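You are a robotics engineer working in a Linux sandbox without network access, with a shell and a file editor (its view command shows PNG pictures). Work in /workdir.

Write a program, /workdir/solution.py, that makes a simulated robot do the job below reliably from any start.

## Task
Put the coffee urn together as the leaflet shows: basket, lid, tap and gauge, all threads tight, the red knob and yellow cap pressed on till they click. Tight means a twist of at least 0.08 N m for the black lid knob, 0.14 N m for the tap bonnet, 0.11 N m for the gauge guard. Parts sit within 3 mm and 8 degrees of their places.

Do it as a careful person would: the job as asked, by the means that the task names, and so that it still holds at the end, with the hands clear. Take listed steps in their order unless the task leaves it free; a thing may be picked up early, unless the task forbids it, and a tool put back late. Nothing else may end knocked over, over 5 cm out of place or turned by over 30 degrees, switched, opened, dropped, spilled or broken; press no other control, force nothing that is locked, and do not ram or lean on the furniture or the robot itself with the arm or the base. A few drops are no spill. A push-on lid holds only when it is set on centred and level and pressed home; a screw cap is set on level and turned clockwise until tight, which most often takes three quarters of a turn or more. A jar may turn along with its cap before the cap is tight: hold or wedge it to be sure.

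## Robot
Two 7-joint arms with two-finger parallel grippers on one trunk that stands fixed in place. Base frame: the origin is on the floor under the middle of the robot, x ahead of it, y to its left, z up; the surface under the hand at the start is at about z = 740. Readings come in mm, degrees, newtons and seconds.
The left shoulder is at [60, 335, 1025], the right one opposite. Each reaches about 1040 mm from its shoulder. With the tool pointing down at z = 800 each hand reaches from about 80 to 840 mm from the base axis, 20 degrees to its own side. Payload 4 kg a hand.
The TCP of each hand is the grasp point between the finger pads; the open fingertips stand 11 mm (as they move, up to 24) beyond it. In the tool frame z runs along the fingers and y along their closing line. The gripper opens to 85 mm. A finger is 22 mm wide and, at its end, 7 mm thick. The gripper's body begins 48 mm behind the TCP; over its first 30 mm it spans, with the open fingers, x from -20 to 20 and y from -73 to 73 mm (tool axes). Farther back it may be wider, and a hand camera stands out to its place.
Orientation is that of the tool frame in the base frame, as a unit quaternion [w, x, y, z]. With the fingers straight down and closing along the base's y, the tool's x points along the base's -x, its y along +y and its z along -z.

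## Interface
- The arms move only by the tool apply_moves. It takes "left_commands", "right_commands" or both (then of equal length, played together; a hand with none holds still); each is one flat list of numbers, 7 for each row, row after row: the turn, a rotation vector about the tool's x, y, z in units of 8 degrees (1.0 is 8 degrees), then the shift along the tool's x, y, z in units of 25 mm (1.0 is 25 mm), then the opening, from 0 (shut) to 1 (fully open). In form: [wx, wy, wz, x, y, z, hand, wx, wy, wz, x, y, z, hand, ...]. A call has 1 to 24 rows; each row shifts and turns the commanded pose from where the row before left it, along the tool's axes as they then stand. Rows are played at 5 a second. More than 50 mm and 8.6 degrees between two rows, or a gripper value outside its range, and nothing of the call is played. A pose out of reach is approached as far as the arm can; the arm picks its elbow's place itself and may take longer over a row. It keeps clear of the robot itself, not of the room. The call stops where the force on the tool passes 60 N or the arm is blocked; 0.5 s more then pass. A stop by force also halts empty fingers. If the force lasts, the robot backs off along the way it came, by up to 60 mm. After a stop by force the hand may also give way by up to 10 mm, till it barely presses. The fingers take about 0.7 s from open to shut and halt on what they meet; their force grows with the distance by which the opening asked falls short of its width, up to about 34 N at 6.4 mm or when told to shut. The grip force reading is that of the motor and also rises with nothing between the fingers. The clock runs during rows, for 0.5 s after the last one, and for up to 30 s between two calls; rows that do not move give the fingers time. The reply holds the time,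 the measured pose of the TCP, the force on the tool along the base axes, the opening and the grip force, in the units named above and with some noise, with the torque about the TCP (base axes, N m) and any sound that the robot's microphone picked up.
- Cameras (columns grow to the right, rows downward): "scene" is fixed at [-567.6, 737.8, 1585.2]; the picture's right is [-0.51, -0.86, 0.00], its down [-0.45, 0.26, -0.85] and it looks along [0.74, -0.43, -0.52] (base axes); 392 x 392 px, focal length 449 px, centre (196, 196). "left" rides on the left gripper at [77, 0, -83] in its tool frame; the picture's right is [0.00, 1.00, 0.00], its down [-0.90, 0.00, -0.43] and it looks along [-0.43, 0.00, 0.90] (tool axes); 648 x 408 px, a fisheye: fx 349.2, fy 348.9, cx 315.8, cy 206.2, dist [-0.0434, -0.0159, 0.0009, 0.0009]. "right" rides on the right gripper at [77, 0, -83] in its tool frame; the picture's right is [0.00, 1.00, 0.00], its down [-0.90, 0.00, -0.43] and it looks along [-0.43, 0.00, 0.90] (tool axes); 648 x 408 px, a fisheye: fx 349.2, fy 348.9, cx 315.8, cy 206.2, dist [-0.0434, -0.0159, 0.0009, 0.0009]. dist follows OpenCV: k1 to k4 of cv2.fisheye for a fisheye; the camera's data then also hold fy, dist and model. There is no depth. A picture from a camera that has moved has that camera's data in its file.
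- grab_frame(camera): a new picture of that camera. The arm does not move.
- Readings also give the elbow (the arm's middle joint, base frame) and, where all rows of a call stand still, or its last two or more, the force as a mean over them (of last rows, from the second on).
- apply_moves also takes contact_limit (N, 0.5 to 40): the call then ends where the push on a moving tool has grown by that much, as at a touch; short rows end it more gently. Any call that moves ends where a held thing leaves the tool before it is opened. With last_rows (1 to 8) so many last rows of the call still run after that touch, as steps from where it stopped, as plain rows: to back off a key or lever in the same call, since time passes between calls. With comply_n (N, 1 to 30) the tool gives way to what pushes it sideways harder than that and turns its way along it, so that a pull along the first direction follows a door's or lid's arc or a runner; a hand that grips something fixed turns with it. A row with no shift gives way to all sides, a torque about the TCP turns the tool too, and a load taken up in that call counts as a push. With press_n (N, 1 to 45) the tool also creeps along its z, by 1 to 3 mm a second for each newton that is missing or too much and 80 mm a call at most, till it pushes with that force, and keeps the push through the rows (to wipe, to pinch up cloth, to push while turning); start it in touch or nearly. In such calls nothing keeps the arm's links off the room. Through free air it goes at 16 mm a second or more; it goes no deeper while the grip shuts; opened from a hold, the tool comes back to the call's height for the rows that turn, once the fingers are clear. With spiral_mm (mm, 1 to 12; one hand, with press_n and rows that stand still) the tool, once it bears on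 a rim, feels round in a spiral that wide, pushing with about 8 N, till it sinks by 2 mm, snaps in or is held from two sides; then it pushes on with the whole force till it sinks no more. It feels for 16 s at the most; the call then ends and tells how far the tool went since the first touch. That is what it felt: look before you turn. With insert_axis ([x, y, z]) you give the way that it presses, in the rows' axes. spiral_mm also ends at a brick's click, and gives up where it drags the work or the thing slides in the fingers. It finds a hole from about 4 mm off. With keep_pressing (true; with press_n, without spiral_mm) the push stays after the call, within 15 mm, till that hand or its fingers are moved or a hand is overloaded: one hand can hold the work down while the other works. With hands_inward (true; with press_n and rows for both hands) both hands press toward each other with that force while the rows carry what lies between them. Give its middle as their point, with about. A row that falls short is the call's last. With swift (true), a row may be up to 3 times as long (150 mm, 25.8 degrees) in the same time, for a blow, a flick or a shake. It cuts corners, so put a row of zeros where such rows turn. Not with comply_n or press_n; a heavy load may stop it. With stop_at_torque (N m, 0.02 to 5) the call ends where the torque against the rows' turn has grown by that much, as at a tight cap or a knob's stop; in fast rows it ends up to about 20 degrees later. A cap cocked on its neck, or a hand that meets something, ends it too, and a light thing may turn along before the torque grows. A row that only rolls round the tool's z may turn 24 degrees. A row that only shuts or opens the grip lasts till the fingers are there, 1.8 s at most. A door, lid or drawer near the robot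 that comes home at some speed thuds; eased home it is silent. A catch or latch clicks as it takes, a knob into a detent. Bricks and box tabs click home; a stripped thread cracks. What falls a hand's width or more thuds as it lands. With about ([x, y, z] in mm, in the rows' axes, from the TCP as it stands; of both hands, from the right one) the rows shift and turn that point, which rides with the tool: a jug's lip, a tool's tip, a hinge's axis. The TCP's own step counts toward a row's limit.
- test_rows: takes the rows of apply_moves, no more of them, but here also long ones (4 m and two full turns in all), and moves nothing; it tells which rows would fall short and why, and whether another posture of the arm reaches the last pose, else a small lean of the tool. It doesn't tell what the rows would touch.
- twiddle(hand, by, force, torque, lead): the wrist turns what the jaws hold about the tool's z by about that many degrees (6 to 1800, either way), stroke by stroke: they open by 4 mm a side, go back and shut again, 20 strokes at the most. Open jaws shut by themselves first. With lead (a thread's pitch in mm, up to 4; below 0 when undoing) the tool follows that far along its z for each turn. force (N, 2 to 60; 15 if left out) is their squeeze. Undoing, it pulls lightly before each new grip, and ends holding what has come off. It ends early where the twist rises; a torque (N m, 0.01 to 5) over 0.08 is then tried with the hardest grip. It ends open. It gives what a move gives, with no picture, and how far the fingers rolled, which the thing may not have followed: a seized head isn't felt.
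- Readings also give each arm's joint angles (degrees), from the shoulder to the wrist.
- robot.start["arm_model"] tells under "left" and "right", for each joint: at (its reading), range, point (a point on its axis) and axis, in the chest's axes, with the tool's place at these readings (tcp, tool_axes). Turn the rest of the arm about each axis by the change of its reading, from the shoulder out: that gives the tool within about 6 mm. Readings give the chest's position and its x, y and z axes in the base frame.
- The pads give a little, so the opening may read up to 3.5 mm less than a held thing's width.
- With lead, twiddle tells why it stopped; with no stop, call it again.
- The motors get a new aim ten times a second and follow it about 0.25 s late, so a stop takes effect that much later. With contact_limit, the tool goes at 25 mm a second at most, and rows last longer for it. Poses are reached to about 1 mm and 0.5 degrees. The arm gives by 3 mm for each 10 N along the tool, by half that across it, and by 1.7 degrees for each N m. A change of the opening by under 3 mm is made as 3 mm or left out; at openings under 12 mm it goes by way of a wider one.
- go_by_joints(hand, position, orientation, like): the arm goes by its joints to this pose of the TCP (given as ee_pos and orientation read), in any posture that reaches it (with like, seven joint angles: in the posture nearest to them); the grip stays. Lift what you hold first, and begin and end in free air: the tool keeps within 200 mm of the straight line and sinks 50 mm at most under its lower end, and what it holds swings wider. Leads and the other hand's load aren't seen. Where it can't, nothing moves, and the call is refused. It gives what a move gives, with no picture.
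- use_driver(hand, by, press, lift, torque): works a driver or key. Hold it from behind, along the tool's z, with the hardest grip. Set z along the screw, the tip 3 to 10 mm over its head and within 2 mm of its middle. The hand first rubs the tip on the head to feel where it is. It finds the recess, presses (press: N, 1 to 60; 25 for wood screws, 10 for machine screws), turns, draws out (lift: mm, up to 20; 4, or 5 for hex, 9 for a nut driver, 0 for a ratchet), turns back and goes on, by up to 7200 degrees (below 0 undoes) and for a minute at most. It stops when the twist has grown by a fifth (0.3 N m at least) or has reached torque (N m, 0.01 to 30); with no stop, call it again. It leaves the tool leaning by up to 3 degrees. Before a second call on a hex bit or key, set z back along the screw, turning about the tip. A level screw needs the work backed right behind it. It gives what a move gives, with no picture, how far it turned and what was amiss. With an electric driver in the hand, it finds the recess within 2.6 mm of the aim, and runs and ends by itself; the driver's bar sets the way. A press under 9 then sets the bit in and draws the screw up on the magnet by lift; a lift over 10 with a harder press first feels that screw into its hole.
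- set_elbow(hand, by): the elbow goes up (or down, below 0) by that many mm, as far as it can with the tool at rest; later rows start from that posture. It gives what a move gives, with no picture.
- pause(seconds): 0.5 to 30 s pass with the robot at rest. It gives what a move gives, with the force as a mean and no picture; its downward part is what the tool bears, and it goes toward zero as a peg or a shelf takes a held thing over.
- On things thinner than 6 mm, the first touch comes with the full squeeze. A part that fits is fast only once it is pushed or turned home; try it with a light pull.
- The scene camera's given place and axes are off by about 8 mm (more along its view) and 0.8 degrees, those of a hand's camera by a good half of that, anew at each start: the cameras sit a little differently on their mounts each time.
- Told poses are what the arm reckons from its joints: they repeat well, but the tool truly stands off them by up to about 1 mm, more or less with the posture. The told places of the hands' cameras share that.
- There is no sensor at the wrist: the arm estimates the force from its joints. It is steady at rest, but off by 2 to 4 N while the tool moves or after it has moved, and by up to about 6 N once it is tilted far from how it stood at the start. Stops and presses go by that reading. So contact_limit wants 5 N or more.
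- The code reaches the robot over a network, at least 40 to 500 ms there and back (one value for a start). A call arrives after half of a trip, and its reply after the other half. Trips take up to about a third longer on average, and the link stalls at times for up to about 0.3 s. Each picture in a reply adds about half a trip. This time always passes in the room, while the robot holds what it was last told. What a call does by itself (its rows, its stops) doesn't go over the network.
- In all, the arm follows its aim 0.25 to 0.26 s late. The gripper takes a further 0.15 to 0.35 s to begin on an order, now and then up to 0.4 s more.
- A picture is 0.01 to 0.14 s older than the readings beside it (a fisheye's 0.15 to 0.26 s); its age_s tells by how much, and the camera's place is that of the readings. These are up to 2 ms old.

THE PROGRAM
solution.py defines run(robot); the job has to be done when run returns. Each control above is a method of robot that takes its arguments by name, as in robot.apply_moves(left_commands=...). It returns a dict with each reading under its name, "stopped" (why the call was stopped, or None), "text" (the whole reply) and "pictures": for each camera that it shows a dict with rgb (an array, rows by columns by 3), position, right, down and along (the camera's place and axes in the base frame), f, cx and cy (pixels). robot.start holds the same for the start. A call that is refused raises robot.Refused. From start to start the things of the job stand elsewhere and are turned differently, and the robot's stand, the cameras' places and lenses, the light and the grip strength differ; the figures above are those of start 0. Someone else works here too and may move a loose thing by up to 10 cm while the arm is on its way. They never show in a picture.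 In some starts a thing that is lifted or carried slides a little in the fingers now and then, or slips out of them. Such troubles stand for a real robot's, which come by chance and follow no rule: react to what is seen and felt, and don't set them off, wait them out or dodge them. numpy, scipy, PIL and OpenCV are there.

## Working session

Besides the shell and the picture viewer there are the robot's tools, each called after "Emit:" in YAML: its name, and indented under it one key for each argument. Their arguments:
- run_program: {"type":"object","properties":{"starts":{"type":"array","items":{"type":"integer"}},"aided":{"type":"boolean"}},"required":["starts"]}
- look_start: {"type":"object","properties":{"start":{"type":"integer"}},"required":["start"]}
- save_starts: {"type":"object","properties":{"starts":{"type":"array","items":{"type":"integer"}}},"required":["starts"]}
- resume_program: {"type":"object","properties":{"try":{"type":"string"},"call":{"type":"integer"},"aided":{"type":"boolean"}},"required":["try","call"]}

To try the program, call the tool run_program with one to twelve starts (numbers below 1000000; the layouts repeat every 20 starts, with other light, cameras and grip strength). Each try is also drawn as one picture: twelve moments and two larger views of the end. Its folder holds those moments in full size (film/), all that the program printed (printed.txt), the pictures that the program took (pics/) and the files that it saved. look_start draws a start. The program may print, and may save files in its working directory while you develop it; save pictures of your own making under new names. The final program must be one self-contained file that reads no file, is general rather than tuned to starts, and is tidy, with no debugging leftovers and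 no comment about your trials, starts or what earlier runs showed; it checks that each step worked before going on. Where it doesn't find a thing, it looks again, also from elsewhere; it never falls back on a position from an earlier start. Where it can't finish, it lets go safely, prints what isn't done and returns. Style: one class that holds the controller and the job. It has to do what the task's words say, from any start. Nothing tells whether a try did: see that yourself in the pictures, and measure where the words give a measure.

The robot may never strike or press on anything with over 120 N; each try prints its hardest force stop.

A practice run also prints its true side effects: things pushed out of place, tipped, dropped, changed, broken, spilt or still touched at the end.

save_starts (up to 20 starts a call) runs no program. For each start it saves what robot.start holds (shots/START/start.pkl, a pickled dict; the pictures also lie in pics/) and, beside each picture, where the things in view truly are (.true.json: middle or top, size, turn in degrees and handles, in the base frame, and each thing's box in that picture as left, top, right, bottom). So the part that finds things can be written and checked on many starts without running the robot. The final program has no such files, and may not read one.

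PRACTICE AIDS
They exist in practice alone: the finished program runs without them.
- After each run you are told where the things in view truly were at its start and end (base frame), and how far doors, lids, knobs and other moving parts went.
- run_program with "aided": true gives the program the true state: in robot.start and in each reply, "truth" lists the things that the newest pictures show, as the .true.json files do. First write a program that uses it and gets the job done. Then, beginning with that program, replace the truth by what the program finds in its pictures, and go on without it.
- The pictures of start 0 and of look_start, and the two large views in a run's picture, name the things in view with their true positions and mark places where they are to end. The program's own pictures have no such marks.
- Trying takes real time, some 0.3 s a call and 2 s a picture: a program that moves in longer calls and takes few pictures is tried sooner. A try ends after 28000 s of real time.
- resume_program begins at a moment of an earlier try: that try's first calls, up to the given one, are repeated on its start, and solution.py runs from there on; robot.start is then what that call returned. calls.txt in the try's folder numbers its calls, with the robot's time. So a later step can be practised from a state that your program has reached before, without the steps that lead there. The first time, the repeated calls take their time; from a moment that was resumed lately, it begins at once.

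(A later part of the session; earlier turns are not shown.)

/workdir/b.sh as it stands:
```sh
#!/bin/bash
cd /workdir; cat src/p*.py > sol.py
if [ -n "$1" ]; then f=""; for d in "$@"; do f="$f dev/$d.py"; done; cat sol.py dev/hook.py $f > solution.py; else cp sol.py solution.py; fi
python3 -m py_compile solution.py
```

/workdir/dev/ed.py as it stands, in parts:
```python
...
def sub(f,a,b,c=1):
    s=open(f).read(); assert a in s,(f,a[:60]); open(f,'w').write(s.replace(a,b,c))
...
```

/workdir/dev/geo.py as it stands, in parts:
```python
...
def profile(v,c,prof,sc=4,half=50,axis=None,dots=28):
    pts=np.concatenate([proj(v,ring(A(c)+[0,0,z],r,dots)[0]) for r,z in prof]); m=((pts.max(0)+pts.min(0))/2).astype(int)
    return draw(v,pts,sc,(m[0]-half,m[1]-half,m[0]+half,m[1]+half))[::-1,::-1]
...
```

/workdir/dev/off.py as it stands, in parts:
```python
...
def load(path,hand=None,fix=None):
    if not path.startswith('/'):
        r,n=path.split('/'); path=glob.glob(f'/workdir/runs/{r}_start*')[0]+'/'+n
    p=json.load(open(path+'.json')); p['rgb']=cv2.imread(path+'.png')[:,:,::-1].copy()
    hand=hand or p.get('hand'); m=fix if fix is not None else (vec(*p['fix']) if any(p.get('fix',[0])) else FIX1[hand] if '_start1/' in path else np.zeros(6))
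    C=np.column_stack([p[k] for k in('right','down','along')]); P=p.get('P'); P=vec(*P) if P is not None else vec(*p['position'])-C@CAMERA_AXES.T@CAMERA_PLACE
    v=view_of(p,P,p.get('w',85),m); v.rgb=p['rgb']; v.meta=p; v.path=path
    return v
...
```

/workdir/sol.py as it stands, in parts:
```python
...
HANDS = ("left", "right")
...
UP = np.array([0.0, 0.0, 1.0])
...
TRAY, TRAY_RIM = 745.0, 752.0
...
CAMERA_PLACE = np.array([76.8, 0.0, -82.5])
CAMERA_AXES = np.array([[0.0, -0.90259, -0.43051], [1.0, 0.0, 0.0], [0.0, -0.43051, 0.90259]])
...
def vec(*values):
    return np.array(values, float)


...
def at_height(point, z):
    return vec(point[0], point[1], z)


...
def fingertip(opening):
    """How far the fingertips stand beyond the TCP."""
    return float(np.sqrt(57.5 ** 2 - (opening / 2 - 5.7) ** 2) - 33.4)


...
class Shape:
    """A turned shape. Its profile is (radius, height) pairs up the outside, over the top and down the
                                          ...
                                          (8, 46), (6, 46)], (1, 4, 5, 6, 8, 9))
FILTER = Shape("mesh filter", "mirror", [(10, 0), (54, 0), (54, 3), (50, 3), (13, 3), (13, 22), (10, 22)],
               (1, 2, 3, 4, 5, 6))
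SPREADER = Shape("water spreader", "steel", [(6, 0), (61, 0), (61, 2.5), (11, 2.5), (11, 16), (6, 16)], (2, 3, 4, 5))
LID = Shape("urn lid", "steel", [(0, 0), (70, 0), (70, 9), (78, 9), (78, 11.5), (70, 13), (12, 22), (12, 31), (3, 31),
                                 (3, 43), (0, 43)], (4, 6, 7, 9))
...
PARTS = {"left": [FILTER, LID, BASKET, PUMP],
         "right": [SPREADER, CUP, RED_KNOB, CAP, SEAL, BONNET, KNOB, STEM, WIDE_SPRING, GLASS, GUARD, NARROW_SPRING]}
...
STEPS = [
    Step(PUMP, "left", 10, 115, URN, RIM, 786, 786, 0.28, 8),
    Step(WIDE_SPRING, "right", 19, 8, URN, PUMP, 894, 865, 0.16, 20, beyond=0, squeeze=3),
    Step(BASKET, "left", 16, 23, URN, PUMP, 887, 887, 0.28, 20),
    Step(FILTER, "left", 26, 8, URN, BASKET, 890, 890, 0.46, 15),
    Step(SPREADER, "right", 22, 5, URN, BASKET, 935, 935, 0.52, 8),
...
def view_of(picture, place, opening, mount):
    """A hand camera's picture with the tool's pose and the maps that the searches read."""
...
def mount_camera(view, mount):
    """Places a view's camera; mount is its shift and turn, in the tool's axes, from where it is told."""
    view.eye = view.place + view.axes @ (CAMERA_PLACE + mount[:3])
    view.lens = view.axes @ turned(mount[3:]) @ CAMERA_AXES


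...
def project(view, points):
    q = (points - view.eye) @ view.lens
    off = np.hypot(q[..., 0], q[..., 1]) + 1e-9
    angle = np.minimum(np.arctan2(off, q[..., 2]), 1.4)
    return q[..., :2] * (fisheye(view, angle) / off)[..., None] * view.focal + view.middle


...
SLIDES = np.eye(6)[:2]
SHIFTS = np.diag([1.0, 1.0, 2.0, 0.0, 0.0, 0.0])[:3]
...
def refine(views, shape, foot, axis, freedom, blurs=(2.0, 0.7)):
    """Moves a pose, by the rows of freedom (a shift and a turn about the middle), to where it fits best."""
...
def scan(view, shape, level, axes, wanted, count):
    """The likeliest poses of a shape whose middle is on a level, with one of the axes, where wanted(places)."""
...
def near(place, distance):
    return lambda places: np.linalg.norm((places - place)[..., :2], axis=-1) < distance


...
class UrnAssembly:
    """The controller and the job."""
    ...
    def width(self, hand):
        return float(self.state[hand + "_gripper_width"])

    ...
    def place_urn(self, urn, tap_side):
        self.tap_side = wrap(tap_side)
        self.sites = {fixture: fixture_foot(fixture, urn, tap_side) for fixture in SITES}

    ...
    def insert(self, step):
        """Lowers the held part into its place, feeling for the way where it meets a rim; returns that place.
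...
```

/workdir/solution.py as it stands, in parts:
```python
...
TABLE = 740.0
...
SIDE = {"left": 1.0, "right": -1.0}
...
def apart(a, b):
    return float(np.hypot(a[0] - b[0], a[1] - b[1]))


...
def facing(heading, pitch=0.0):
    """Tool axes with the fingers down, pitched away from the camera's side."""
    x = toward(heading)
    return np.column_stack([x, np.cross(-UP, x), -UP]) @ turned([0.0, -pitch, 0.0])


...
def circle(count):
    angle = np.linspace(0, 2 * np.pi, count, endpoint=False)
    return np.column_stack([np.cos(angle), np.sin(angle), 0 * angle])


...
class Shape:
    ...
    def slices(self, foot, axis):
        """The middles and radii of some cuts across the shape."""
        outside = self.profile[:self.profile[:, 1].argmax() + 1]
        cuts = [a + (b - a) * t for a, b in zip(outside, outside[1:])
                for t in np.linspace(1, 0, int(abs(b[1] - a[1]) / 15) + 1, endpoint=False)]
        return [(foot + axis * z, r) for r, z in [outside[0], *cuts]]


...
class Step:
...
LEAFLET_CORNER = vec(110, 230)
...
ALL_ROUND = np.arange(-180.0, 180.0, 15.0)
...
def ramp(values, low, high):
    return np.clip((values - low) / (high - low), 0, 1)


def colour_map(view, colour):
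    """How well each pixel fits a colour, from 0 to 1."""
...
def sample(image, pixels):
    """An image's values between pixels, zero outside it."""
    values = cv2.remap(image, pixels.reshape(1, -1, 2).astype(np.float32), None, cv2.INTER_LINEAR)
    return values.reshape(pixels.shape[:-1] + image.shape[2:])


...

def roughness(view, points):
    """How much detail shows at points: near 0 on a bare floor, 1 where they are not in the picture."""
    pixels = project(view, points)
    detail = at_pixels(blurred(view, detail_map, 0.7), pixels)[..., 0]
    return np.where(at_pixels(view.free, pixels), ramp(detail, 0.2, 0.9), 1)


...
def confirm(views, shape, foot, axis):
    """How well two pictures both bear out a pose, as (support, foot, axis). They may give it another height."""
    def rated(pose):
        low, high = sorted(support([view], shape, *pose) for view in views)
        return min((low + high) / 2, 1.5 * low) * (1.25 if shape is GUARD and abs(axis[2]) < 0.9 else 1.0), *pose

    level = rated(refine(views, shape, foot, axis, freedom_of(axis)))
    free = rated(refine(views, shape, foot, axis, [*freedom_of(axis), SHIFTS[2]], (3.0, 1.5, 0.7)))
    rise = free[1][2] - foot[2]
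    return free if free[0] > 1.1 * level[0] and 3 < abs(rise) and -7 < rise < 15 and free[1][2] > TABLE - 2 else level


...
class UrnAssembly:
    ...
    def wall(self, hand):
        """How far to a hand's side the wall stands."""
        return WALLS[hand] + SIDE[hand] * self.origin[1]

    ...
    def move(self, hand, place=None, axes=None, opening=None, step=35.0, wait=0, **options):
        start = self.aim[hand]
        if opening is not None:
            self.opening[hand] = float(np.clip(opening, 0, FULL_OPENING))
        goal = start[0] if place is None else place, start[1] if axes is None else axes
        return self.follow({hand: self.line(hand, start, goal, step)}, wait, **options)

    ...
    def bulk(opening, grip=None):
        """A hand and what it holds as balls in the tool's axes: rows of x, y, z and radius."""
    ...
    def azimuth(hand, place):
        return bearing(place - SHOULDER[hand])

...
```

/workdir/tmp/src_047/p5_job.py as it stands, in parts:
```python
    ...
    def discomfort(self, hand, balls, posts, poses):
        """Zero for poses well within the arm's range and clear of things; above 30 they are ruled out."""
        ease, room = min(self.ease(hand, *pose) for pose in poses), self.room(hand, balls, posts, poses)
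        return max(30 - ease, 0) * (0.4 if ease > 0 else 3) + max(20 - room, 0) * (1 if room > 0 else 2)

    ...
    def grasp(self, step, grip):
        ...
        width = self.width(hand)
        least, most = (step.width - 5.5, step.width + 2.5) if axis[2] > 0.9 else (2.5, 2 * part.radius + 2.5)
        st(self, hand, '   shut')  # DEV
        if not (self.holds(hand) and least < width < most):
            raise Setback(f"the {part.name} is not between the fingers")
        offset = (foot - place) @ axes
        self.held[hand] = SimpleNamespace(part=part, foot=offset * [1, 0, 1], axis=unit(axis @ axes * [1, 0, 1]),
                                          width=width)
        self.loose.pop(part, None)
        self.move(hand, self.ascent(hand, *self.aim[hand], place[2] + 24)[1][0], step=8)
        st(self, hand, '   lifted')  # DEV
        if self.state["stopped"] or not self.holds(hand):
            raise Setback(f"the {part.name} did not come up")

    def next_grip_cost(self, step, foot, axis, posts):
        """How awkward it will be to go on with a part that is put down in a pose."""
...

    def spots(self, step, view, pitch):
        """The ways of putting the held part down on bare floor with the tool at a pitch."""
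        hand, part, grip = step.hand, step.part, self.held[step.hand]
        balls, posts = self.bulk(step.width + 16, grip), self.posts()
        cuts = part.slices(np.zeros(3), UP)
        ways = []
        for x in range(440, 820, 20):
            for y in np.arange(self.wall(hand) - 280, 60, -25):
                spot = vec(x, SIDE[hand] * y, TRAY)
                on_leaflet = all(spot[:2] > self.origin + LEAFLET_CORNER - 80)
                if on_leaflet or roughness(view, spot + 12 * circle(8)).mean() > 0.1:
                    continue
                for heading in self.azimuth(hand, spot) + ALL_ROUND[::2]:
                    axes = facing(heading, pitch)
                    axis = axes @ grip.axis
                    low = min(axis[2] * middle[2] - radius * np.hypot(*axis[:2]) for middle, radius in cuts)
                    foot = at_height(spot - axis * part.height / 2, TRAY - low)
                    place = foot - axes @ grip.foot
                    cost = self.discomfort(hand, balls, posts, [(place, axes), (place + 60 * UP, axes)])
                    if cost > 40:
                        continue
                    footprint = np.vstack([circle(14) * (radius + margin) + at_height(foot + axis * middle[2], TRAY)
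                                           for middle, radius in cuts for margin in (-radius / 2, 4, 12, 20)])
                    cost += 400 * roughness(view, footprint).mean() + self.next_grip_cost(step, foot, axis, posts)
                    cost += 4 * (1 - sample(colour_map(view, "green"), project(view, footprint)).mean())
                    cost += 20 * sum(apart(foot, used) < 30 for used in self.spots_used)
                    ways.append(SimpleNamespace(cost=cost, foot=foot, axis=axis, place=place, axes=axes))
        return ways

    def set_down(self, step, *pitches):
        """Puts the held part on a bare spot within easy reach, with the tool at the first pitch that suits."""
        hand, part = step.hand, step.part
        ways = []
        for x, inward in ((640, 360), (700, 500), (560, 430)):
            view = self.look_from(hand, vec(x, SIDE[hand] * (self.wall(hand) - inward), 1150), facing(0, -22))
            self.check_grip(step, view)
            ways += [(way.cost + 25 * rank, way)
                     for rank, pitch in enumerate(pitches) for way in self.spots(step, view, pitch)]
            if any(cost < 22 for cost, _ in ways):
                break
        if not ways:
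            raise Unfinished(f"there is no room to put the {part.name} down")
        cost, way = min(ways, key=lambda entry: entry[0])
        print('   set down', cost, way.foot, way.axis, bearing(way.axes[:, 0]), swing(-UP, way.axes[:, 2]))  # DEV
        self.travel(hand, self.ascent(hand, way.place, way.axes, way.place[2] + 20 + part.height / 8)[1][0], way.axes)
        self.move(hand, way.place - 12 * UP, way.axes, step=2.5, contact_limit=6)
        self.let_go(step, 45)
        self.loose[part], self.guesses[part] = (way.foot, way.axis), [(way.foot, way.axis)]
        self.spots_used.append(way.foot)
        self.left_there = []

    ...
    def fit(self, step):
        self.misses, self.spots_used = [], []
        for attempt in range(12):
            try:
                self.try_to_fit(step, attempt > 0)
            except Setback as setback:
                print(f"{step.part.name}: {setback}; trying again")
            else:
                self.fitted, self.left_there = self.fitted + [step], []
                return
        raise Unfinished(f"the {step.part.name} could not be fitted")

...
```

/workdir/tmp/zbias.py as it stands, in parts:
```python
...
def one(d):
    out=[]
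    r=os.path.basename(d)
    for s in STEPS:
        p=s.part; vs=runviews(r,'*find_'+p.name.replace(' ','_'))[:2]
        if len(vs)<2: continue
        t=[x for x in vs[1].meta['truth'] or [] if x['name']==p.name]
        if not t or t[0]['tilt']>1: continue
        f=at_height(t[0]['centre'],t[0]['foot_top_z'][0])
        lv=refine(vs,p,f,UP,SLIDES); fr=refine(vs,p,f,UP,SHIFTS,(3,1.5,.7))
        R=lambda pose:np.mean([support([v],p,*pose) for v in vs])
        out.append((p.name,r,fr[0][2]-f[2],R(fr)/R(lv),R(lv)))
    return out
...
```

View /workdir/tmp/a.png

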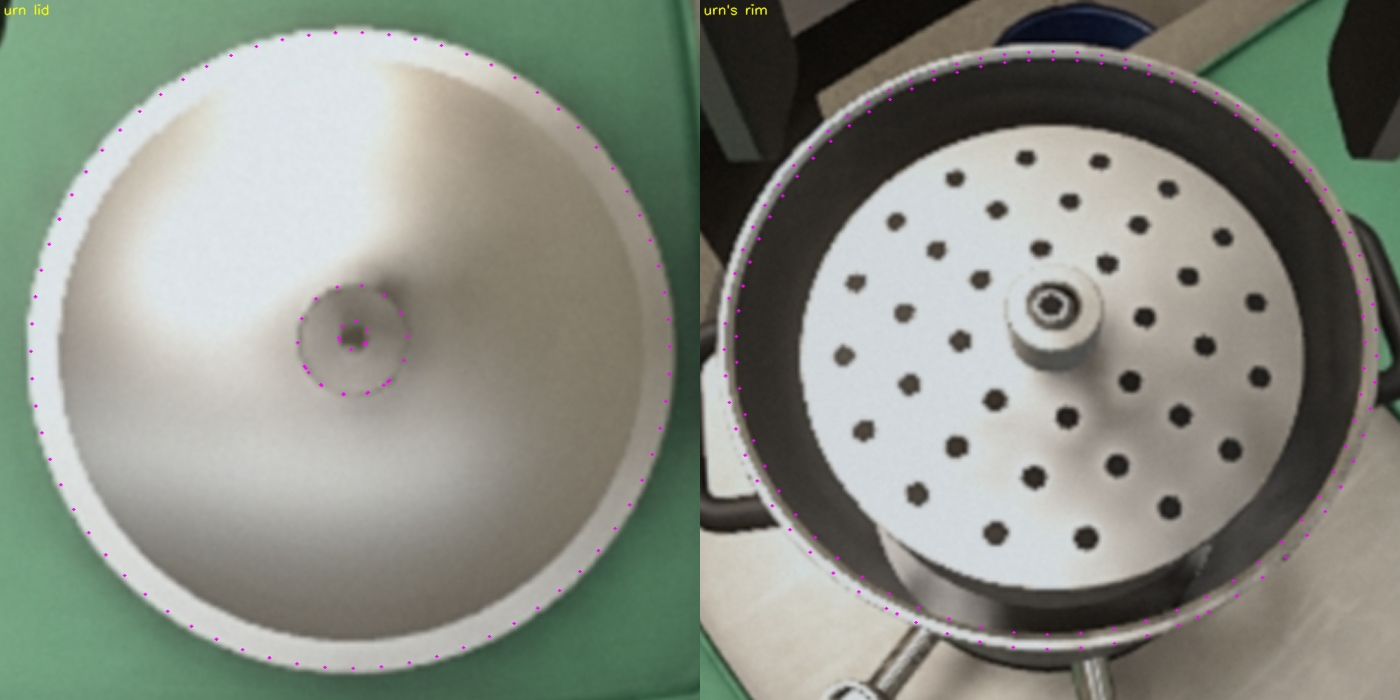

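```bash
cd /workdir
cat > tmp/calz.py <<'E'
from off import *
from multiprocessing import Pool
import pickle, io, contextlib
def mount2(views, mark, foot, weight):
    mount, face = np.zeros(6), UP * mark.profile[2, 1]
    for first in (True, False):
        pixels, ranges = [], []
        for view in views:
            mount_camera(view, mount)
            guesses = first and scan(view, mark, foot[2] + mark.height / 2, [UP], near(foot, 45), 1)
            seen, _ = refine([view], mark, guesses[0][0] if guesses else foot, UP, SHIFTS, (3.0, 1.5, 0.7))
            pixels.append(project(view, seen + face)); ranges.append(np.linalg.norm(seen+face-view.eye))
        def misfit(unknowns):
            for view in views:
                mount_camera(view, unknowns[:6])
            point = at_height(unknowns[6:], foot[2]) + face
            return np.concatenate([*(project(view, point) - pixel for view, pixel in zip(views, pixels)),
                                   [weight*(np.linalg.norm(point-v.eye)-r) for v,r in zip(views,ranges)],
                                   unknowns[:6] * [0.02, 0.02, 0.02, 0.2, 0.2, 0.2]])
        fit = least_squares(misfit, [*mount, *foot[:2]], loss="soft_l1", f_scale=0.3)
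        mount, foot = fit.x[:6], at_height(fit.x[6:], foot[2])
    return mount, np.percentile(abs(fit.fun[:16]), 75), fit.fun[16:24]/weight, foot
def raw(f,w=85):
    p=json.load(open(f+'.json')); p['rgb']=cv2.imread(f+'.png')[:,:,::-1].copy()
    C=np.column_stack([p[k] for k in('right','down','along')]); Pl=vec(*p['P']) if 'P' in p else vec(*p['position'])-C@CAMERA_AXES.T@CAMERA_PLACE
    v=view_of(p,Pl,p.get('w',w),np.zeros(6)); v.meta=p; return v
def calviews(d,h):
    if '047_' in d:
        fs=[f[:-4] for f in sorted(glob.glob(d+'/pics/*_%s.png'%h))][7:15]
    else: fs=[f[:-4] for f in sorted(glob.glob(d+'/[0-9]*cal_%s.png'%h))][:8]
    return [raw(f) for f in fs]
def one(a):
    d,h=a; vs=calviews(d,h)
    if len(vs)<8: return None
    mark=PARTS[h][0]; f=at_height(vs[4].place,TRAY)
    return d,h,{w:mount2(vs,mark,f,w) for w in (1e-4,0.1,0.3)}
if __name__=='__main__':
    ds=sorted(sum((glob.glob('/workdir/runs/%s_*'%r) for r in ('030','032','037','047')),[]))
    with Pool(2) as P: res=[r for r in P.map(one,[(d,h) for d in ds for h in HANDS]) if r]
    pickle.dump(res,open('/workdir/tmp/calz.pkl','wb'))
    for h in HANDS:
        for d,hh,r in res:
            if hh==h: print(h,d[-12:],'z',[round(r[w][0][2],1) for w in r],'mis',[round(r[w][1],2) for w in r],'range err %.1f sd %.1f'%(r[1e-4][2].mean(),r[1e-4][2].std()),r[0.3][0]-r[1e-4][0])
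E
time PYTHONPATH=dev:$PYTHONPATH python3 tmp/calz.py | sed 's/np.float64//g'
```

```text
left /030_start60 z [(0.3), (0.6), (0.9)] mis [(0.12), (0.13), (0.12)] range err 0.6 sd 0.6 [-0.39 -0.01  0.56  0.    0.04 -0.01]
left /030_start61 z [(0.3), (-0.3), (-0.9)] mis [(0.1), (0.12), (0.13)] range err -1.6 sd 0.6 [ 0.66 -0.05 -1.18 -0.01 -0.06 -0.02]
left /030_start64 z [(-2.1), (-2.8), (-3.4)] mis [(0.13), (0.15), (0.17)] range err -1.7 sd 0.6 [ 0.65 -0.26 -1.33 -0.04 -0.06  0.01]
left /030_start66 z [(-7.0), (-6.8), (-6.6)] mis [(0.07), (0.09), (0.08)] range err 0.6 sd 0.6 [-0.31  0.07  0.39  0.01  0.03  0.02]
left /030_start69 z [(4.2), (4.3), (4.3)] mis [(0.13), (0.1), (0.11)] range err 0.1 sd 0.5 [-0.06  0.14  0.11  0.02  0.    0.02]
left /030_start70 z [(2.0), (1.4), (0.9)] mis [(0.13), (0.15), (0.13)] range err -1.3 sd 0.5 [ 0.51 -0.04 -1.11 -0.   -0.04 -0.  ]
left /030_start75 z [(5.3), (5.0), (4.7)] mis [(0.14), (0.15), (0.13)] range err -0.7 sd 0.5 [ 0.15 -0.15 -0.61 -0.02 -0.01 -0.04]
left /030_start76 z [(5.0), (4.7), (4.3)] mis [(0.15), (0.14), (0.18)] range err -0.9 sd 0.6 [ 0.16 -0.13 -0.72 -0.02  0.   -0.01]
left /032_start81 z [(-6.6), (-6.8), (-6.9)] mis [(0.21), (0.21), (0.19)] range err -0.3 sd 0.4 [ 0.03  0.03 -0.3   0.    0.   -0.  ]
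left /032_start82 z [(3.7), (3.5), (3.4)] mis [(0.09), (0.08), (0.09)] range err -0.4 sd 0.7 [-0.   -0.06 -0.26 -0.01  0.01 -0.  ]
left /032_start84 z [(-6.3), (-6.3), (-6.4)] mis [(0.07), (0.06), (0.08)] range err 0.1 sd 0.4 [-0.08 -0.14 -0.05 -0.02  0.02 -0.03]
left /032_start85 z [(1.2), (0.8), (0.7)] mis [(0.16), (0.12), (0.15)] range err -0.7 sd 0.4 [ 0.21  0.04 -0.53  0.   -0.01  0.02]
left /032_start87 z [(-2.1), (-2.3), (-2.5)] mis [(0.13), (0.11), (0.09)] range err -0.6 sd 0.6 [ 0.21 -0.08 -0.47 -0.02 -0.02 -0.  ]
left /032_start89 z [(-1.6), (-2.4), (-3.4)] mis [(0.12), (0.14), (0.14)] range err -2.1 sd 0.6 [ 0.72 -0.23 -1.76 -0.04 -0.04 -0.01]
left /032_start91 z [(-6.0), (-6.5), (-7.1)] mis [(0.19), (0.18), (0.21)] range err -1.4 sd 0.7 [ 0.45 -0.05 -1.06 -0.01 -0.03  0.01]
left /032_start92 z [(-4.3), (-4.8), (-5.4)] mis [(0.08), (0.1), (0.14)] range err -1.5 sd 0.7 [ 0.49 -0.16 -1.15 -0.02 -0.03 -0.02]
left /032_start93 z [(3.4), (3.2), (2.9)] mis [(0.08), (0.08), (0.08)] range err -0.8 sd 0.8 [ 0.19 -0.03 -0.49 -0.01 -0.01  0.  ]
left /032_start95 z [(0.1), (-0.2), (-0.4)] mis [(0.13), (0.15), (0.15)] range err -0.7 sd 0.8 [ 0.04 -0.09 -0.45 -0.01  0.01 -0.02]
left /032_start97 z [(-6.7), (-6.7), (-6.8)] mis [(0.19), (0.18), (0.18)] range err -0.2 sd 0.4 [ 0.06  0.1  -0.16  0.01 -0.    0.01]
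left /032_start98 z [(-6.6), (-6.4), (-6.1)] mis [(0.08), (0.11), (0.09)] range err 0.6 sd 0.7 [-0.24  0.13  0.49  0.02  0.02 -0.01]
left 037_start100 z [(5.2), (4.6), (4.2)] mis [(0.1), (0.13), (0.11)] range err -1.4 sd 0.6 [ 0.47 -0.11 -1.02 -0.02 -0.04  0.01]
left 037_start103 z [(-4.5), (-5.0), (-5.5)] mis [(0.12), (0.13), (0.14)] range err -1.3 sd 0.3 [ 0.74  0.06 -0.92  0.01 -0.08  0.01]
left 037_start106 z [(-2.0), (-2.5), (-3.0)] mis [(0.13), (0.14), (0.14)] range err -1.2 sd 0.5 [ 0.43 -0.11 -0.95 -0.02 -0.03 -0.01]
left 037_start108 z [(0.6), (0.6), (0.6)] mis [(0.12), (0.13), (0.13)] range err -0.2 sd 0.6 [ 0.04  0.15 -0.09  0.02 -0.    0.01]
left 037_start109 z [(1.2), (0.9), (0.5)] mis [(0.15), (0.15), (0.18)] range err -0.9 sd 0.6 [ 0.4   0.04 -0.69  0.   -0.04  0.02]
left 037_start110 z [(-2.7), (-2.7), (-2.7)] mis [(0.11), (0.13), (0.12)] range err -0.0 sd 0.4 [-0.07 -0.02 -0.03  0.    0.02 -0.01]
left 037_start112 z [(0.2), (-0.4), (-0.9)] mis [(0.22), (0.23), (0.24)] range err -1.4 sd 0.4 [ 0.59 -0.11 -1.15 -0.02 -0.05 -0.  ]
left 037_start114 z [(0.9), (1.3), (1.7)] mis [(0.17), (0.17), (0.22)] range err 1.2 sd 0.5 [-0.33  0.18  0.79  0.03  0.03  0.01]
left 037_start115 z [(-2.6), (-2.7), (-2.8)] mis [(0.1), (0.1), (0.1)] range err -0.4 sd 0.5 [ 0.18  0.15 -0.25  0.02 -0.02  0.01]
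left 037_start116 z [(3.0), (2.3), (1.7)] mis [(0.13), (0.13), (0.18)] range err -1.5 sd 0.6 [ 0.51 -0.26 -1.24 -0.05 -0.04 -0.01]
left 037_start118 z [(-2.0), (-2.3), (-2.7)] mis [(0.13), (0.12), (0.14)] range err -0.9 sd 0.5 [ 0.24 -0.16 -0.71 -0.02 -0.01 -0.  ]
left 037_start119 z [(-2.9), (-3.1), (-3.2)] mis [(0.08), (0.11), (0.08)] range err -0.7 sd 0.6 [ 0.21  0.09 -0.37  0.01 -0.02  0.  ]
left 047_start200 z [(-2.9), (-3.4), (-3.7)] mis [(0.15), (0.16), (0.15)] range err -1.1 sd 0.5 [ 0.26 -0.32 -0.83 -0.05 -0.01 -0.03]
left 047_start201 z [(-2.8), (-3.6), (-4.4)] mis [(0.19), (0.23), (0.24)] range err -1.9 sd 0.3 [ 0.64 -0.24 -1.55 -0.03 -0.04 -0.03]
left 047_start202 z [(4.2), (4.0), (3.8)] mis [(0.08), (0.09), (0.1)] range err -0.6 sd 0.4 [ 0.19  0.16 -0.42  0.02 -0.02  0.01]
left 047_start203 z [(0.2), (-0.4), (-1.1)] mis [(0.1), (0.1), (0.13)] range err -1.6 sd 0.5 [ 0.61 -0.12 -1.25 -0.02 -0.05  0.02]
left 047_start204 z [(8.2), (8.0), (7.7)] mis [(0.26), (0.25), (0.27)] range err -0.7 sd 0.7 [ 0.09  0.12 -0.47  0.01  0.01  0.02]
left 047_start205 z [(-0.5), (-0.2), (0.0)] mis [(0.16), (0.17), (0.16)] range err 0.6 sd 0.5 [-0.39 -0.03  0.56 -0.    0.04 -0.02]
left 047_start206 z [(-3.8), (-4.1), (-4.4)] mis [(0.12), (0.13), (0.15)] range err -0.8 sd 0.8 [ 0.18 -0.1  -0.5  -0.01 -0.01 -0.01]
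left 047_start207 z [(-1.7), (-2.2), (-2.7)] mis [(0.26), (0.27), (0.31)] range err -1.3 sd 0.6 [ 0.27 -0.42 -1.   -0.06 -0.   -0.06]
left 047_start208 z [(3.1), (2.4), (1.6)] mis [(0.22), (0.23), (0.31)] range err -1.9 sd 0.5 [ 0.6   0.08 -1.54  0.01 -0.03 -0.01]
left 047_start209 z [(-5.9), (-4.8), (-3.8)] mis [(0.13), (0.15), (0.22)] range err 2.5 sd 0.7 [-1.13 -0.02  2.09 -0.    0.1   0.01]
left 047_start210 z [(-6.6), (-6.9), (-7.3)] mis [(0.12), (0.12), (0.13)] range err -0.9 sd 0.7 [ 0.26 -0.14 -0.69 -0.02 -0.01  0.  ]
left 047_start211 z [(4.6), (4.2), (3.8)] mis [(0.23), (0.24), (0.24)] range err -0.9 sd 0.4 [ 0.4  -0.24 -0.75 -0.03 -0.04 -0.01]
right /030_start60 z [(6.5), (6.8), (7.1)] mis [(0.2), (0.18), (0.24)] range err 0.6 sd 1.2 [ 0.13 -0.28  0.55 -0.04 -0.05 -0.03]
right /030_start61 z [(-1.6), (-2.4), (-3.2)] mis [(0.2), (0.21), (0.21)] range err -2.0 sd 0.8 [ 0.8   0.2  -1.62  0.04 -0.07 -0.03]
right /030_start64 z [(2.5), (2.4), (2.1)] mis [(0.18), (0.19), (0.15)] range err -0.5 sd 1.0 [-0.02 -0.24 -0.38 -0.03  0.01 -0.03]
right /030_start66 z [(-4.7), (-5.8), (-7.0)] mis [(0.14), (0.17), (0.21)] range err -2.6 sd 1.1 [ 1.08 -0.11 -2.23 -0.   -0.08 -0.05]
right /030_start69 z [(-3.1), (-3.3), (-3.7)] mis [(0.12), (0.14), (0.16)] range err -0.8 sd 1.0 [ 0.22 -0.19 -0.55 -0.02 -0.01 -0.02]
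right /030_start70 z [(-0.8), (-1.8), (-2.8)] mis [(0.16), (0.21), (0.19)] range err -2.5 sd 0.6 [ 0.93  0.15 -2.01  0.02 -0.08  0.  ]
right /030_start75 z [(2.9), (2.8), (2.6)] mis [(0.15), (0.15), (0.2)] range err -0.6 sd 1.0 [ 0.14 -0.49 -0.28 -0.08 -0.01 -0.03]
right /030_start76 z [(-0.8), (-1.5), (-2.1)] mis [(0.26), (0.24), (0.26)] range err -1.7 sd 1.1 [ 0.46 -0.04 -1.32 -0.01 -0.02  0.  ]
right /032_start81 z [(3.9), (3.1), (2.4)] mis [(0.2), (0.24), (0.22)] range err -1.8 sd 0.7 [ 0.56  0.1  -1.55  0.02 -0.03  0.01]
right /032_start82 z [(-3.1), (-4.0), (-4.5)] mis [(0.18), (0.2), (0.15)] range err -1.8 sd 1.1 [ 0.79  0.07 -1.41  0.02 -0.07 -0.  ]
right /032_start84 z [(-0.8), (-1.1), (-1.3)] mis [(0.14), (0.15), (0.16)] range err -0.6 sd 1.0 [ 0.27 -0.02 -0.44 -0.   -0.03 -0.02]
right /032_start85 z [(-1.7), (-0.2), (1.1)] mis [(0.13), (0.17), (0.16)] range err 3.7 sd 2.1 [-1.19 -0.37  2.81 -0.06  0.08 -0.  ]
right /032_start87 z [(-1.6), (-2.6), (-3.3)] mis [(0.25), (0.27), (0.31)] range err -2.2 sd 0.5 [ 0.79  0.2  -1.76  0.04 -0.06 -0.  ]
right /032_start89 z [(2.1), (1.5), (0.8)] mis [(0.08), (0.1), (0.1)] range err -1.7 sd 0.4 [ 0.84 -0.05 -1.37 -0.   -0.09 -0.03]
right /032_start91 z [(1.8), (0.8), (-0.0)] mis [(0.23), (0.27), (0.25)] range err -2.3 sd 0.8 [ 0.93  0.46 -1.84  0.08 -0.09  0.01]
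right /032_start92 z [(1.6), (1.2), (0.7)] mis [(0.13), (0.17), (0.18)] range err -1.2 sd 0.6 [ 0.5   0.17 -0.9   0.03 -0.05 -0.02]
right /032_start93 z [(-0.3), (-0.9), (-1.4)] mis [(0.13), (0.17), (0.15)] range err -1.6 sd 0.9 [ 0.54 -0.29 -1.16 -0.05 -0.03  0.01]
right /032_start95 z [(10.0), (9.4), (8.9)] mis [(0.38), (0.36), (0.42)] range err -1.6 sd 1.1 [ 0.97 -0.28 -1.1  -0.04 -0.11 -0.01]
right /032_start97 z [(2.1), (1.7), (1.3)] mis [(0.07), (0.09), (0.12)] range err -1.0 sd 1.2 [ 0.38 -0.14 -0.89 -0.01 -0.03 -0.05]
right /032_start98 z [(4.0), (2.7), (1.6)] mis [(0.34), (0.45), (0.46)] range err -2.8 sd 1.0 [ 1.32  0.53 -2.4   0.11 -0.11  0.05]
right 037_start100 z [(1.8), (1.3), (0.7)] mis [(0.13), (0.11), (0.17)] range err -1.4 sd 0.7 [ 0.43 -0.18 -1.06 -0.02 -0.03  0.  ]
right 037_start103 z [(-0.4), (-1.1), (-1.3)] mis [(0.21), (0.15), (0.13)] range err -1.3 sd 0.6 [ 0.72  0.18 -0.94  0.04 -0.08 -0.02]
right 037_start106 z [(-0.1), (-0.0), (0.1)] mis [(0.14), (0.16), (0.13)] range err -0.0 sd 1.0 [-0.03 -0.18  0.14 -0.02  0.01 -0.04]
right 037_start108 z [(-1.1), (-1.5), (-1.8)] mis [(0.34), (0.35), (0.38)] range err -1.2 sd 0.7 [ 0.87  1.5  -0.76  0.2  -0.13  0.06]
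right 037_start109 z [(5.2), (4.9), (4.7)] mis [(0.19), (0.22), (0.22)] range err -0.6 sd 0.6 [ 0.12  0.05 -0.56  0.01 -0.01 -0.  ]
right 037_start110 z [(-7.6), (-8.3), (-8.8)] mis [(0.23), (0.21), (0.22)] range err -1.9 sd 0.9 [ 1.   -0.02 -1.18  0.   -0.11 -0.02]
right 037_start112 z [(6.7), (5.9), (5.1)] mis [(0.12), (0.16), (0.2)] range err -2.1 sd 0.6 [ 0.55  0.12 -1.61  0.01 -0.03  0.01]
right 037_start114 z [(-1.5), (-2.4), (-3.1)] mis [(0.22), (0.28), (0.3)] range err -2.1 sd 0.9 [ 0.81 -0.29 -1.62 -0.06 -0.07 -0.03]
right 037_start115 z [(-4.6), (-5.2), (-5.9)] mis [(0.09), (0.17), (0.19)] range err -2.0 sd 1.1 [ 0.87 -0.05 -1.36 -0.01 -0.08 -0.01]
right 037_start116 z [(-2.8), (-3.5), (-4.1)] mis [(0.27), (0.29), (0.33)] range err -1.6 sd 1.0 [ 0.81 -0.34 -1.22 -0.04 -0.08 -0.04]
right 037_start118 z [(2.4), (2.3), (2.2)] mis [(0.18), (0.2), (0.22)] range err -0.3 sd 0.5 [ 0.04 -0.09 -0.22 -0.01  0.   -0.02]
right 037_start119 z [(1.7), (1.3), (1.1)] mis [(0.15), (0.16), (0.15)] range err -0.7 sd 0.6 [ 0.2  -0.08 -0.57 -0.01 -0.01 -0.01]
right 047_start200 z [(1.4), (0.4), (-0.5)] mis [(0.23), (0.26), (0.31)] range err -2.6 sd 1.0 [ 1.02  0.27 -1.87  0.05 -0.09 -0.  ]
right 047_start201 z [(-0.1), (-0.9), (-1.7)] mis [(0.15), (0.21), (0.17)] range err -1.9 sd 0.7 [ 0.41 -0.   -1.59 -0.01  0.    0.  ]
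right 047_start202 z [(10.4), (10.2), (9.7)] mis [(0.19), (0.2), (0.22)] range err -0.8 sd 0.6 [ 0.18 -0.12 -0.65 -0.03 -0.   -0.  ]
right 047_start203 z [(-0.5), (-1.3), (-2.0)] mis [(0.19), (0.21), (0.26)] range err -2.0 sd 0.6 [ 0.6   0.19 -1.59  0.03 -0.04 -0.01]
right 047_start204 z [(2.4), (1.2), (0.1)] mis [(0.09), (0.16), (0.17)] range err -2.9 sd 0.8 [ 1.31  0.6  -2.27  0.08 -0.11  0.02]
right 047_start205 z [(-9.8), (-10.2), (-10.8)] mis [(0.18), (0.18), (0.15)] range err -1.3 sd 0.6 [ 0.43  0.07 -0.95  0.01 -0.03  0.01]
right 047_start206 z [(3.6), (3.2), (2.6)] mis [(0.2), (0.19), (0.22)] range err -1.4 sd 0.8 [ 0.48 -0.07 -1.09 -0.02 -0.04  0.01]
right 047_start207 z [(-8.3), (-8.7), (-9.4)] mis [(0.15), (0.18), (0.19)] range err -1.3 sd 0.8 [ 0.31 -0.33 -1.13 -0.04 -0.01 -0.02]
right 047_start208 z [(3.9), (2.9), (1.7)] mis [(0.18), (0.25), (0.26)] range err -2.6 sd 0.6 [ 1.06  0.57 -2.16  0.09 -0.09  0.03]
right 047_start209 z [(-0.5), (-1.3), (-2.0)] mis [(0.1), (0.15), (0.16)] range err -2.1 sd 0.8 [ 0.71 -0.13 -1.47 -0.   -0.05 -0.09]
right 047_start210 z [(-1.9), (-2.2), (-2.7)] mis [(0.1), (0.14), (0.22)] range err -1.1 sd 1.3 [ 0.71  0.02 -0.83  0.   -0.09  0.02]
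right 047_start211 z [(-10.3), (-11.0), (-11.2)] mis [(0.31), (0.31), (0.39)] range err -1.3 sd 0.8 [ 0.6  -0.16 -0.9  -0.03 -0.05 -0.02]
real	1m10.413s
user	2m11.060s
sys	0m3.891s
```

```bash
cd /workdir && cat > tmp/calz2.py <<'E'
from off import *
from multiprocessing import Pool
import pickle
sys.path.insert(0,'/workdir/tmp')
import calz
MARK={'left':Shape("mesh filter", "mirror", [(10, 0), (53.87, 0), (53.87, 3), (49.87, 3), (13, 3), (13, 22), (10, 22)],(1, 2, 3, 4, 5, 6)),
 'right':Shape("water spreader", "steel", [(6, 0), (60.72, 0), (60.72, 2.5), (11, 2.5), (11, 16), (6, 16)], (2, 3, 4, 5))}
def one(a):
    d,h=a; vs=calz.calviews(d,h)
    if len(vs)<8: return []
    f=at_height(vs[4].place,TRAY); out=[]
    Ms=[calz.mount2(vs,MARK[h],f,w) for w in (1e-4,0.15,0.4)]
    for s in STEPS:
        if s.hand!=h: continue
        p=s.part
        for fn in sorted(glob.glob(d+'/*hover_%s.png'%p.name.replace(' ','_')))[:1]:
            v=calz.raw(fn[:-4]); t=[x for x in v.meta['truth'] or [] if x['name']==p.name]
            if not t or t[0]['tilt']>1: continue
            f=at_height(t[0]['centre'],t[0]['foot_top_z'][0]); row=[]
            for m in Ms:
                mount_camera(v,m[0]); v.maps={}
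                lv=refine([v],p,f,UP,SLIDES)[0]; fr=refine([v],p,f,UP,SHIFTS)[0]
                row.append([*((lv-f)@v.axes)[:2],fr[2]-f[2]])
            out.append((d[-12:],h,p.name,np.array(row),Ms[0][2].mean()))
    return out
ds=sorted(sum((glob.glob('/workdir/runs/%s_*'%r) for r in ('030','032','034','035','037')),[]))
with Pool(2) as P: res=sum(P.map(one,[(d,h) for d in ds for h in HANDS]),[])
pickle.dump(res,open('/workdir/tmp/calz2.pkl','wb'))
for s in STEPS:
    a=np.array([r[3] for r in res if r[2]==s.part.name and abs(r[3][0,:2]).max()<3])
    if len(a): print('%-19s n%2d x mean %s sd %s | y sd %s | rise mean %s sd %s'%(s.part.name,len(a),a[:,:,0].mean(0),a[:,:,0].std(0),a[:,:,1].std(0),a[:,:,2].mean(0),a[:,:,2].std(0)))
for r in res:
    if 'start85' in r[0] and r[1]=='right': print(r[2],r[3].T.ravel(),r[4])
E
time PYTHONPATH=dev:$PYTHONPATH python3 tmp/calz2.py | sed 's/np.float64//g'
```

```text
pump tube           n32 x mean [-0.53 -0.49 -0.42] sd [0.84 0.9  0.88] | y sd [0.41 0.4  0.41] | rise mean [-1.41 -1.68 -1.55] sd [1.82 1.68 1.77]
wide basket spring  n31 x mean [0.15 0.19 0.2 ] sd [0.56 0.59 0.65] | y sd [0.69 0.7  0.75] | rise mean [-7.63 -8.49 -7.66] sd [4.92 5.44 5.37]
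coffee basket       n31 x mean [-0.04 -0.06 -0.11] sd [0.68 0.69 0.69] | y sd [0.49 0.51 0.54] | rise mean [-0.16 -0.29 -0.37] sd [0.75 0.41 0.38]
mesh filter         n30 x mean [-0.06 -0.07 -0.1 ] sd [0.74 0.7  0.69] | y sd [0.53 0.54 0.55] | rise mean [0.62 0.47 0.39] sd [0.64 0.32 0.34]
water spreader      n31 x mean [0.16 0.16 0.16] sd [0.68 0.66 0.72] | y sd [0.69 0.69 0.68] | rise mean [-0.41 -0.67 -0.74] sd [0.61 0.63 0.75]
urn lid             n30 x mean [-0.17 -0.21 -0.23] sd [0.77 0.75 0.74] | y sd [0.41 0.4  0.4 ] | rise mean [0.42 0.3  0.2 ] sd [0.77 0.41 0.37]
black lid knob      n28 x mean [0.36 0.42 0.41] sd [0.57 0.58 0.6 ] | y sd [0.7  0.68 0.69] | rise mean [-4.96 -5.31 -5.43] sd [3.67 3.67 3.72]
seat cup            n28 x mean [0.25 0.29 0.28] sd [0.61 0.63 0.68] | y sd [0.64 0.63 0.65] | rise mean [-2.9  -3.06 -3.19] sd [1.09 0.95 1.18]
tap stem            n27 x mean [0.25 0.28 0.27] sd [0.62 0.64 0.65] | y sd [0.52 0.51 0.55] | rise mean [-2.05 -2.25 -2.3 ] sd [0.91 1.02 1.22]
narrow tap spring   n24 x mean [0.27 0.31 0.31] sd [0.62 0.66 0.65] | y sd [0.65 0.64 0.59] | rise mean [-11.95 -12.29 -12.73] sd [5.81 5.78 5.73]
tap bonnet          n26 x mean [0.53 0.56 0.56] sd [0.55 0.62 0.63] | y sd [0.61 0.6  0.58] | rise mean [-1.15 -1.4  -1.58] sd [0.63 0.94 1.1 ]
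red tap knob        n26 x mean [0.89 0.92 0.91] sd [0.56 0.58 0.58] | y sd [0.63 0.61 0.61] | rise mean [0.5  0.33 0.07] sd [0.75 0.96 1.02]
gauge seal          n26 x mean [0.51 0.53 0.53] sd [0.7  0.72 0.72] | y sd [0.65 0.63 0.61] | rise mean [-4.88 -5.21 -5.38] sd [1.82 2.01 2.  ]
gauge tube          n23 x mean [0.54 0.63 0.64] sd [0.52 0.59 0.64] | y sd [0.45 0.45 0.49] | rise mean [-20.81 -22.95 -22.94] sd [11.47 10.96 10.82]
gauge guard         n 5 x mean [0.79 0.78 0.71] sd [0.46 0.48 0.48] | y sd [0.41 0.39 0.41] | rise mean [-1.72 -1.7  -1.36] sd [1.77 1.84 1.55]
gauge cap           n14 x mean [-0.41 -0.34 -0.31] sd [0.47 0.62 0.67] | y sd [0.9  0.89 0.83] | rise mean [-6.36 -6.87 -6.94] sd [1.78 2.41 2.85]
wide basket spring [-0.    0.69  1.04 -1.11 -1.29 -1.7  -3.64 -7.42 -7.66] 5.416591491096369
water spreader [ 0.76  0.63  1.82 -1.14 -1.04  0.08  0.47 -3.36 -4.08] 5.416591491096369
black lid knob [ 0.37  1.07  1.29 -0.12 -0.17 -0.56 -3.86 -7.43 -8.44] 5.416591491096369
seat cup [-0.06  0.47  0.68 -0.86 -0.94 -1.27 -0.58 -4.5  -5.44] 5.416591491096369
tap stem [ 0.43  0.96  1.16 -0.51 -0.57 -0.88 -0.58 -4.11 -4.85] 5.416591491096369
narrow tap spring [  0.52   0.97   1.2   -0.6   -0.61  -0.92 -13.15 -16.63 -17.31] 5.416591491096369
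tap bonnet [ 0.94  1.59  1.85 -0.26 -0.35 -0.68 -1.02 -4.69 -5.62] 5.416591491096369
red tap knob [ 1.02  1.49  1.71 -0.47 -0.67 -0.97  1.02 -2.47 -2.21] 5.416591491096369
gauge seal [ 0.89  1.34  1.52 -0.39 -0.45 -0.75 -5.1  -8.23 -9.  ] 5.416591491096369
gauge tube [  0.3    1.39   1.74  -0.84  -0.9   -1.25 -34.94 -39.1  -39.29] 5.416591491096369
gauge cap [ -0.12   0.83   1.17   0.38   0.19  -0.15 -10.44 -14.08 -14.83] 5.416591491096369
real	1m23.778s
user	2m33.708s
sys	0m2.109s
```

```bash
cd /workdir && sed -n 243,268p src/p5_job.py && cat dev/ed.py && cat > tmp/e1.py <<'E'
from ed import *
sub(p2,'''    """How well two pictures both bear out a pose, as (support, foot, axis). They may give it another height."""''',
'''    """How well two pictures both bear out a pose, as (support, foot, axis). They may give it another height;
    what stands about as high as the table or the tray stands on that."""''')
sub(p2,'''    return free if free[0] > 1.1 * level[0] and 3 < abs(rise) and -7 < rise < 15 and free[1][2] > TABLE - 2 else level
''','''    if not (free[0] > 1.1 * level[0] and 3 < abs(rise) and -7 < rise < 15 and free[1][2] > TABLE - 2):
        return level
    if axis[2] > 0.9 and free[1][2] < TRAY + 4.2:
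        floor = min(TABLE, TRAY, key=lambda z: abs(z - free[1][2]))
        return rated(refine(views, shape, at_height(free[1], floor), axis, SLIDES))
    return free
''')
sub(p2,'''def roughness(view, points):
    """How much detail shows at points: near 0 on a bare floor, 1 where they are not in the picture."""''',
'''def roughness(view, points, unseen=1.0):
    """How much detail shows at points, from 0 on a bare floor to 1; unseen counts where they do not show."""''')
sub(p2,"ramp(detail, 0.2, 0.9), 1)","ramp(detail, 0.2, 0.9), unseen)")
sub(p3,'''        self.spots_used = []
''','''        self.spots_used = []
        self.vacated = {}
''')
sub(p5,'''        self.loose.pop(part, None)
        self.move(hand, self.ascent''','''        self.loose.pop(part, None)
        if axis[2] > 0.9 and foot[2] <= TRAY:
            self.vacated.setdefault(part, []).append(at_height(foot, TRAY))
        self.move(hand, self.ascent''')
s=open(p5).read()
a=s.index('    def spots(self'); b=s.index('    def set_down(')
s=s[:a]+'''    def spots(self, step, view, pitch):
        """The ways of putting the held part down on bare floor with the tool at a pitch. Where it has stood
        before, the floor need not be seen: a large part hides most of it."""
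        hand, part, grip = step.hand, step.part, self.held[step.hand]
        balls, posts = self.bulk(step.width + 16, grip), self.posts()
        cuts = part.slices(np.zeros(3), UP)
        grid = [(vec(x, SIDE[hand] * y, TRAY), 1.0)
                for x in range(440, 820, 20) for y in np.arange(self.wall(hand) - 280, 60, -25)]
        ways = []
        for spot, unseen in grid + [(spot, 0.06) for spot in self.vacated.get(part, [])[:1]]:
            on_leaflet = all(spot[:2] > self.origin + LEAFLET_CORNER - 80)
            if on_leaflet or roughness(view, spot + 12 * circle(8), unseen).mean() > 0.1:
                continue
            for heading in self.azimuth(hand, spot) + ALL_ROUND[::2]:
                axes = facing(heading, pitch)
                axis = axes @ grip.axis
                low = min(axis[2] * middle[2] - radius * np.hypot(*axis[:2]) for middle, radius in cuts)
                foot = at_height(spot - axis * part.height / 2, TRAY - low)
                place = foot - axes @ grip.foot
                cost = self.discomfort(hand, balls, posts, [(place, axes), (place + 60 * UP, axes)])
                if cost > 40:
                    continue
                footprint = np.vstack([circle(14) * (radius + margin) + at_height(foot + axis * middle[2], TRAY)
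                                       for middle, radius in cuts for margin in (-radius / 2, 4, 12, 20)])
                cost += 400 * roughness(view, footprint, unseen).mean() + self.next_grip_cost(step, foot, axis, posts)
                cost += 4 * (1 - sample(colour_map(view, "green"), project(view, footprint)).mean())
                cost += 20 * sum(apart(foot, used) < 30 for used in self.spots_used)
                ways.append(SimpleNamespace(cost=cost, foot=foot, axis=axis, place=place, axes=axes))
        return ways

'''+s[b:]
open(p5,'w').write(s)
E
PYTHONPATH=dev:$PYTHONPATH python3 tmp/e1.py; ./b.sh; cp tmp/final_047.py solution.py
```

```text
                    ways.append(SimpleNamespace(cost=cost, foot=foot, axis=axis, place=place, axes=axes))
        return ways

    def set_down(self, step, *pitches):
        """Puts the held part on a bare spot within easy reach, with the tool at the first pitch that suits."""
        hand, part = step.hand, step.part
        ways = []
        for x, inward in ((640, 360), (700, 500), (560, 430)):
            view = self.look_from(hand, vec(x, SIDE[hand] * (self.wall(hand) - inward), 1150), facing(0, -22))
            self.check_grip(step, view)
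            ways += [(way.cost + 25 * rank, way)
                     for rank, pitch in enumerate(pitches) for way in self.spots(step, view, pitch)]
            if any(cost < 22 for cost, _ in ways):
                break
        if not ways:
            raise Unfinished(f"there is no room to put the {part.name} down")
        cost, way = min(ways, key=lambda entry: entry[0])
        print('   set down', cost, way.foot, way.axis, bearing(way.axes[:, 0]), swing(-UP, way.axes[:, 2]))  # DEV
        self.travel(hand, self.ascent(hand, way.place, way.axes, way.place[2] + 20 + part.height / 8)[1][0], way.axes)
        self.move(hand, way.place - 12 * UP, way.axes, step=2.5, contact_limit=6)
        self.let_go(step, 45)
        self.loose[part], self.guesses[part] = (way.foot, way.axis), [(way.foot, way.axis)]
        self.spots_used.append(way.foot)
        self.left_there = []

    def let_go(self, step, back):
import os
os.chdir('/workdir')
p0,p1,p2,p3,p4,p5=['src/'+n+'.py' for n in('p0_head','p1_parts','p2_vision','p3_arm','p4_find','p5_job')]; job='dev/job.py'
def sub(f,a,b,c=1):
    s=open(f).read(); assert a in s,(f,a[:60]); open(f,'w').write(s.replace(a,b,c))
def between(f,a,b,new):
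    s=open(f).read(); i=s.index(a); j=s.index(b,i) if b else len(s); open(f,'w').write(s[:i]+new+s[j:])
```

```bash
cd /workdir && cat > tmp/e2.py <<'E'
from ed import *
sub(p5,"self.vacated.setdefault(part, []).append(at_height(foot, TRAY))","self.first_spots.setdefault(part, at_height(foot, TRAY))")
sub(p3,"self.vacated = {}","self.first_spots = {}")
sub(p5,'''        ways = []
        for spot, unseen in grid + [(spot, 0.06) for spot in self.vacated.get(part, [])[:1]]:
''','''        if part in self.first_spots:
            grid.append((self.first_spots[part], 0.06))
        ways = []
        for spot, unseen in grid:
''')
sub(p5,'''Where it has stood
        before, the floor''','''Where it first
        stood, the floor''')
E
PYTHONPATH=dev:$PYTHONPATH python3 tmp/e2.py; echo "RESUME=None" > dev/_res.py; cat > dev/elid.py <<'E'
def run(robot):
    j=UrnAssembly(robot); h='left'; S={s.part:s for s in STEPS}; DEV.n=500; s=S[LID]
    j.mount[h]=vec(5.22,3.64,-5.87,-0.26,-0.3,-0.24); j.mount['right']=vec(2.76,2.62,-0.53,-0.58,-0.34,0.1)
    j.opening[h]=0.0; j.opening['right']=j.width('right'); j.origin=vec(615.61,-275.3); j.place_urn(vec(498.46,-29.64,TABLE),-30); j.fitted=STEPS[:5]
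    j.held[h]=SimpleNamespace(part=LID,foot=vec(0,0,24+fingertip(24)),axis=-UP,width=j.width(h))
    j.first_spots[LID]=vec(593.3,323.3,TRAY); j.guesses[LID]=[]
    try: j.fit(s)
    except (Setback,Unfinished) as e: print('ABORT',e)
    print('END'+'\n'*2500)
E
./b.sh _res job elid
```

```text
(no output)
```

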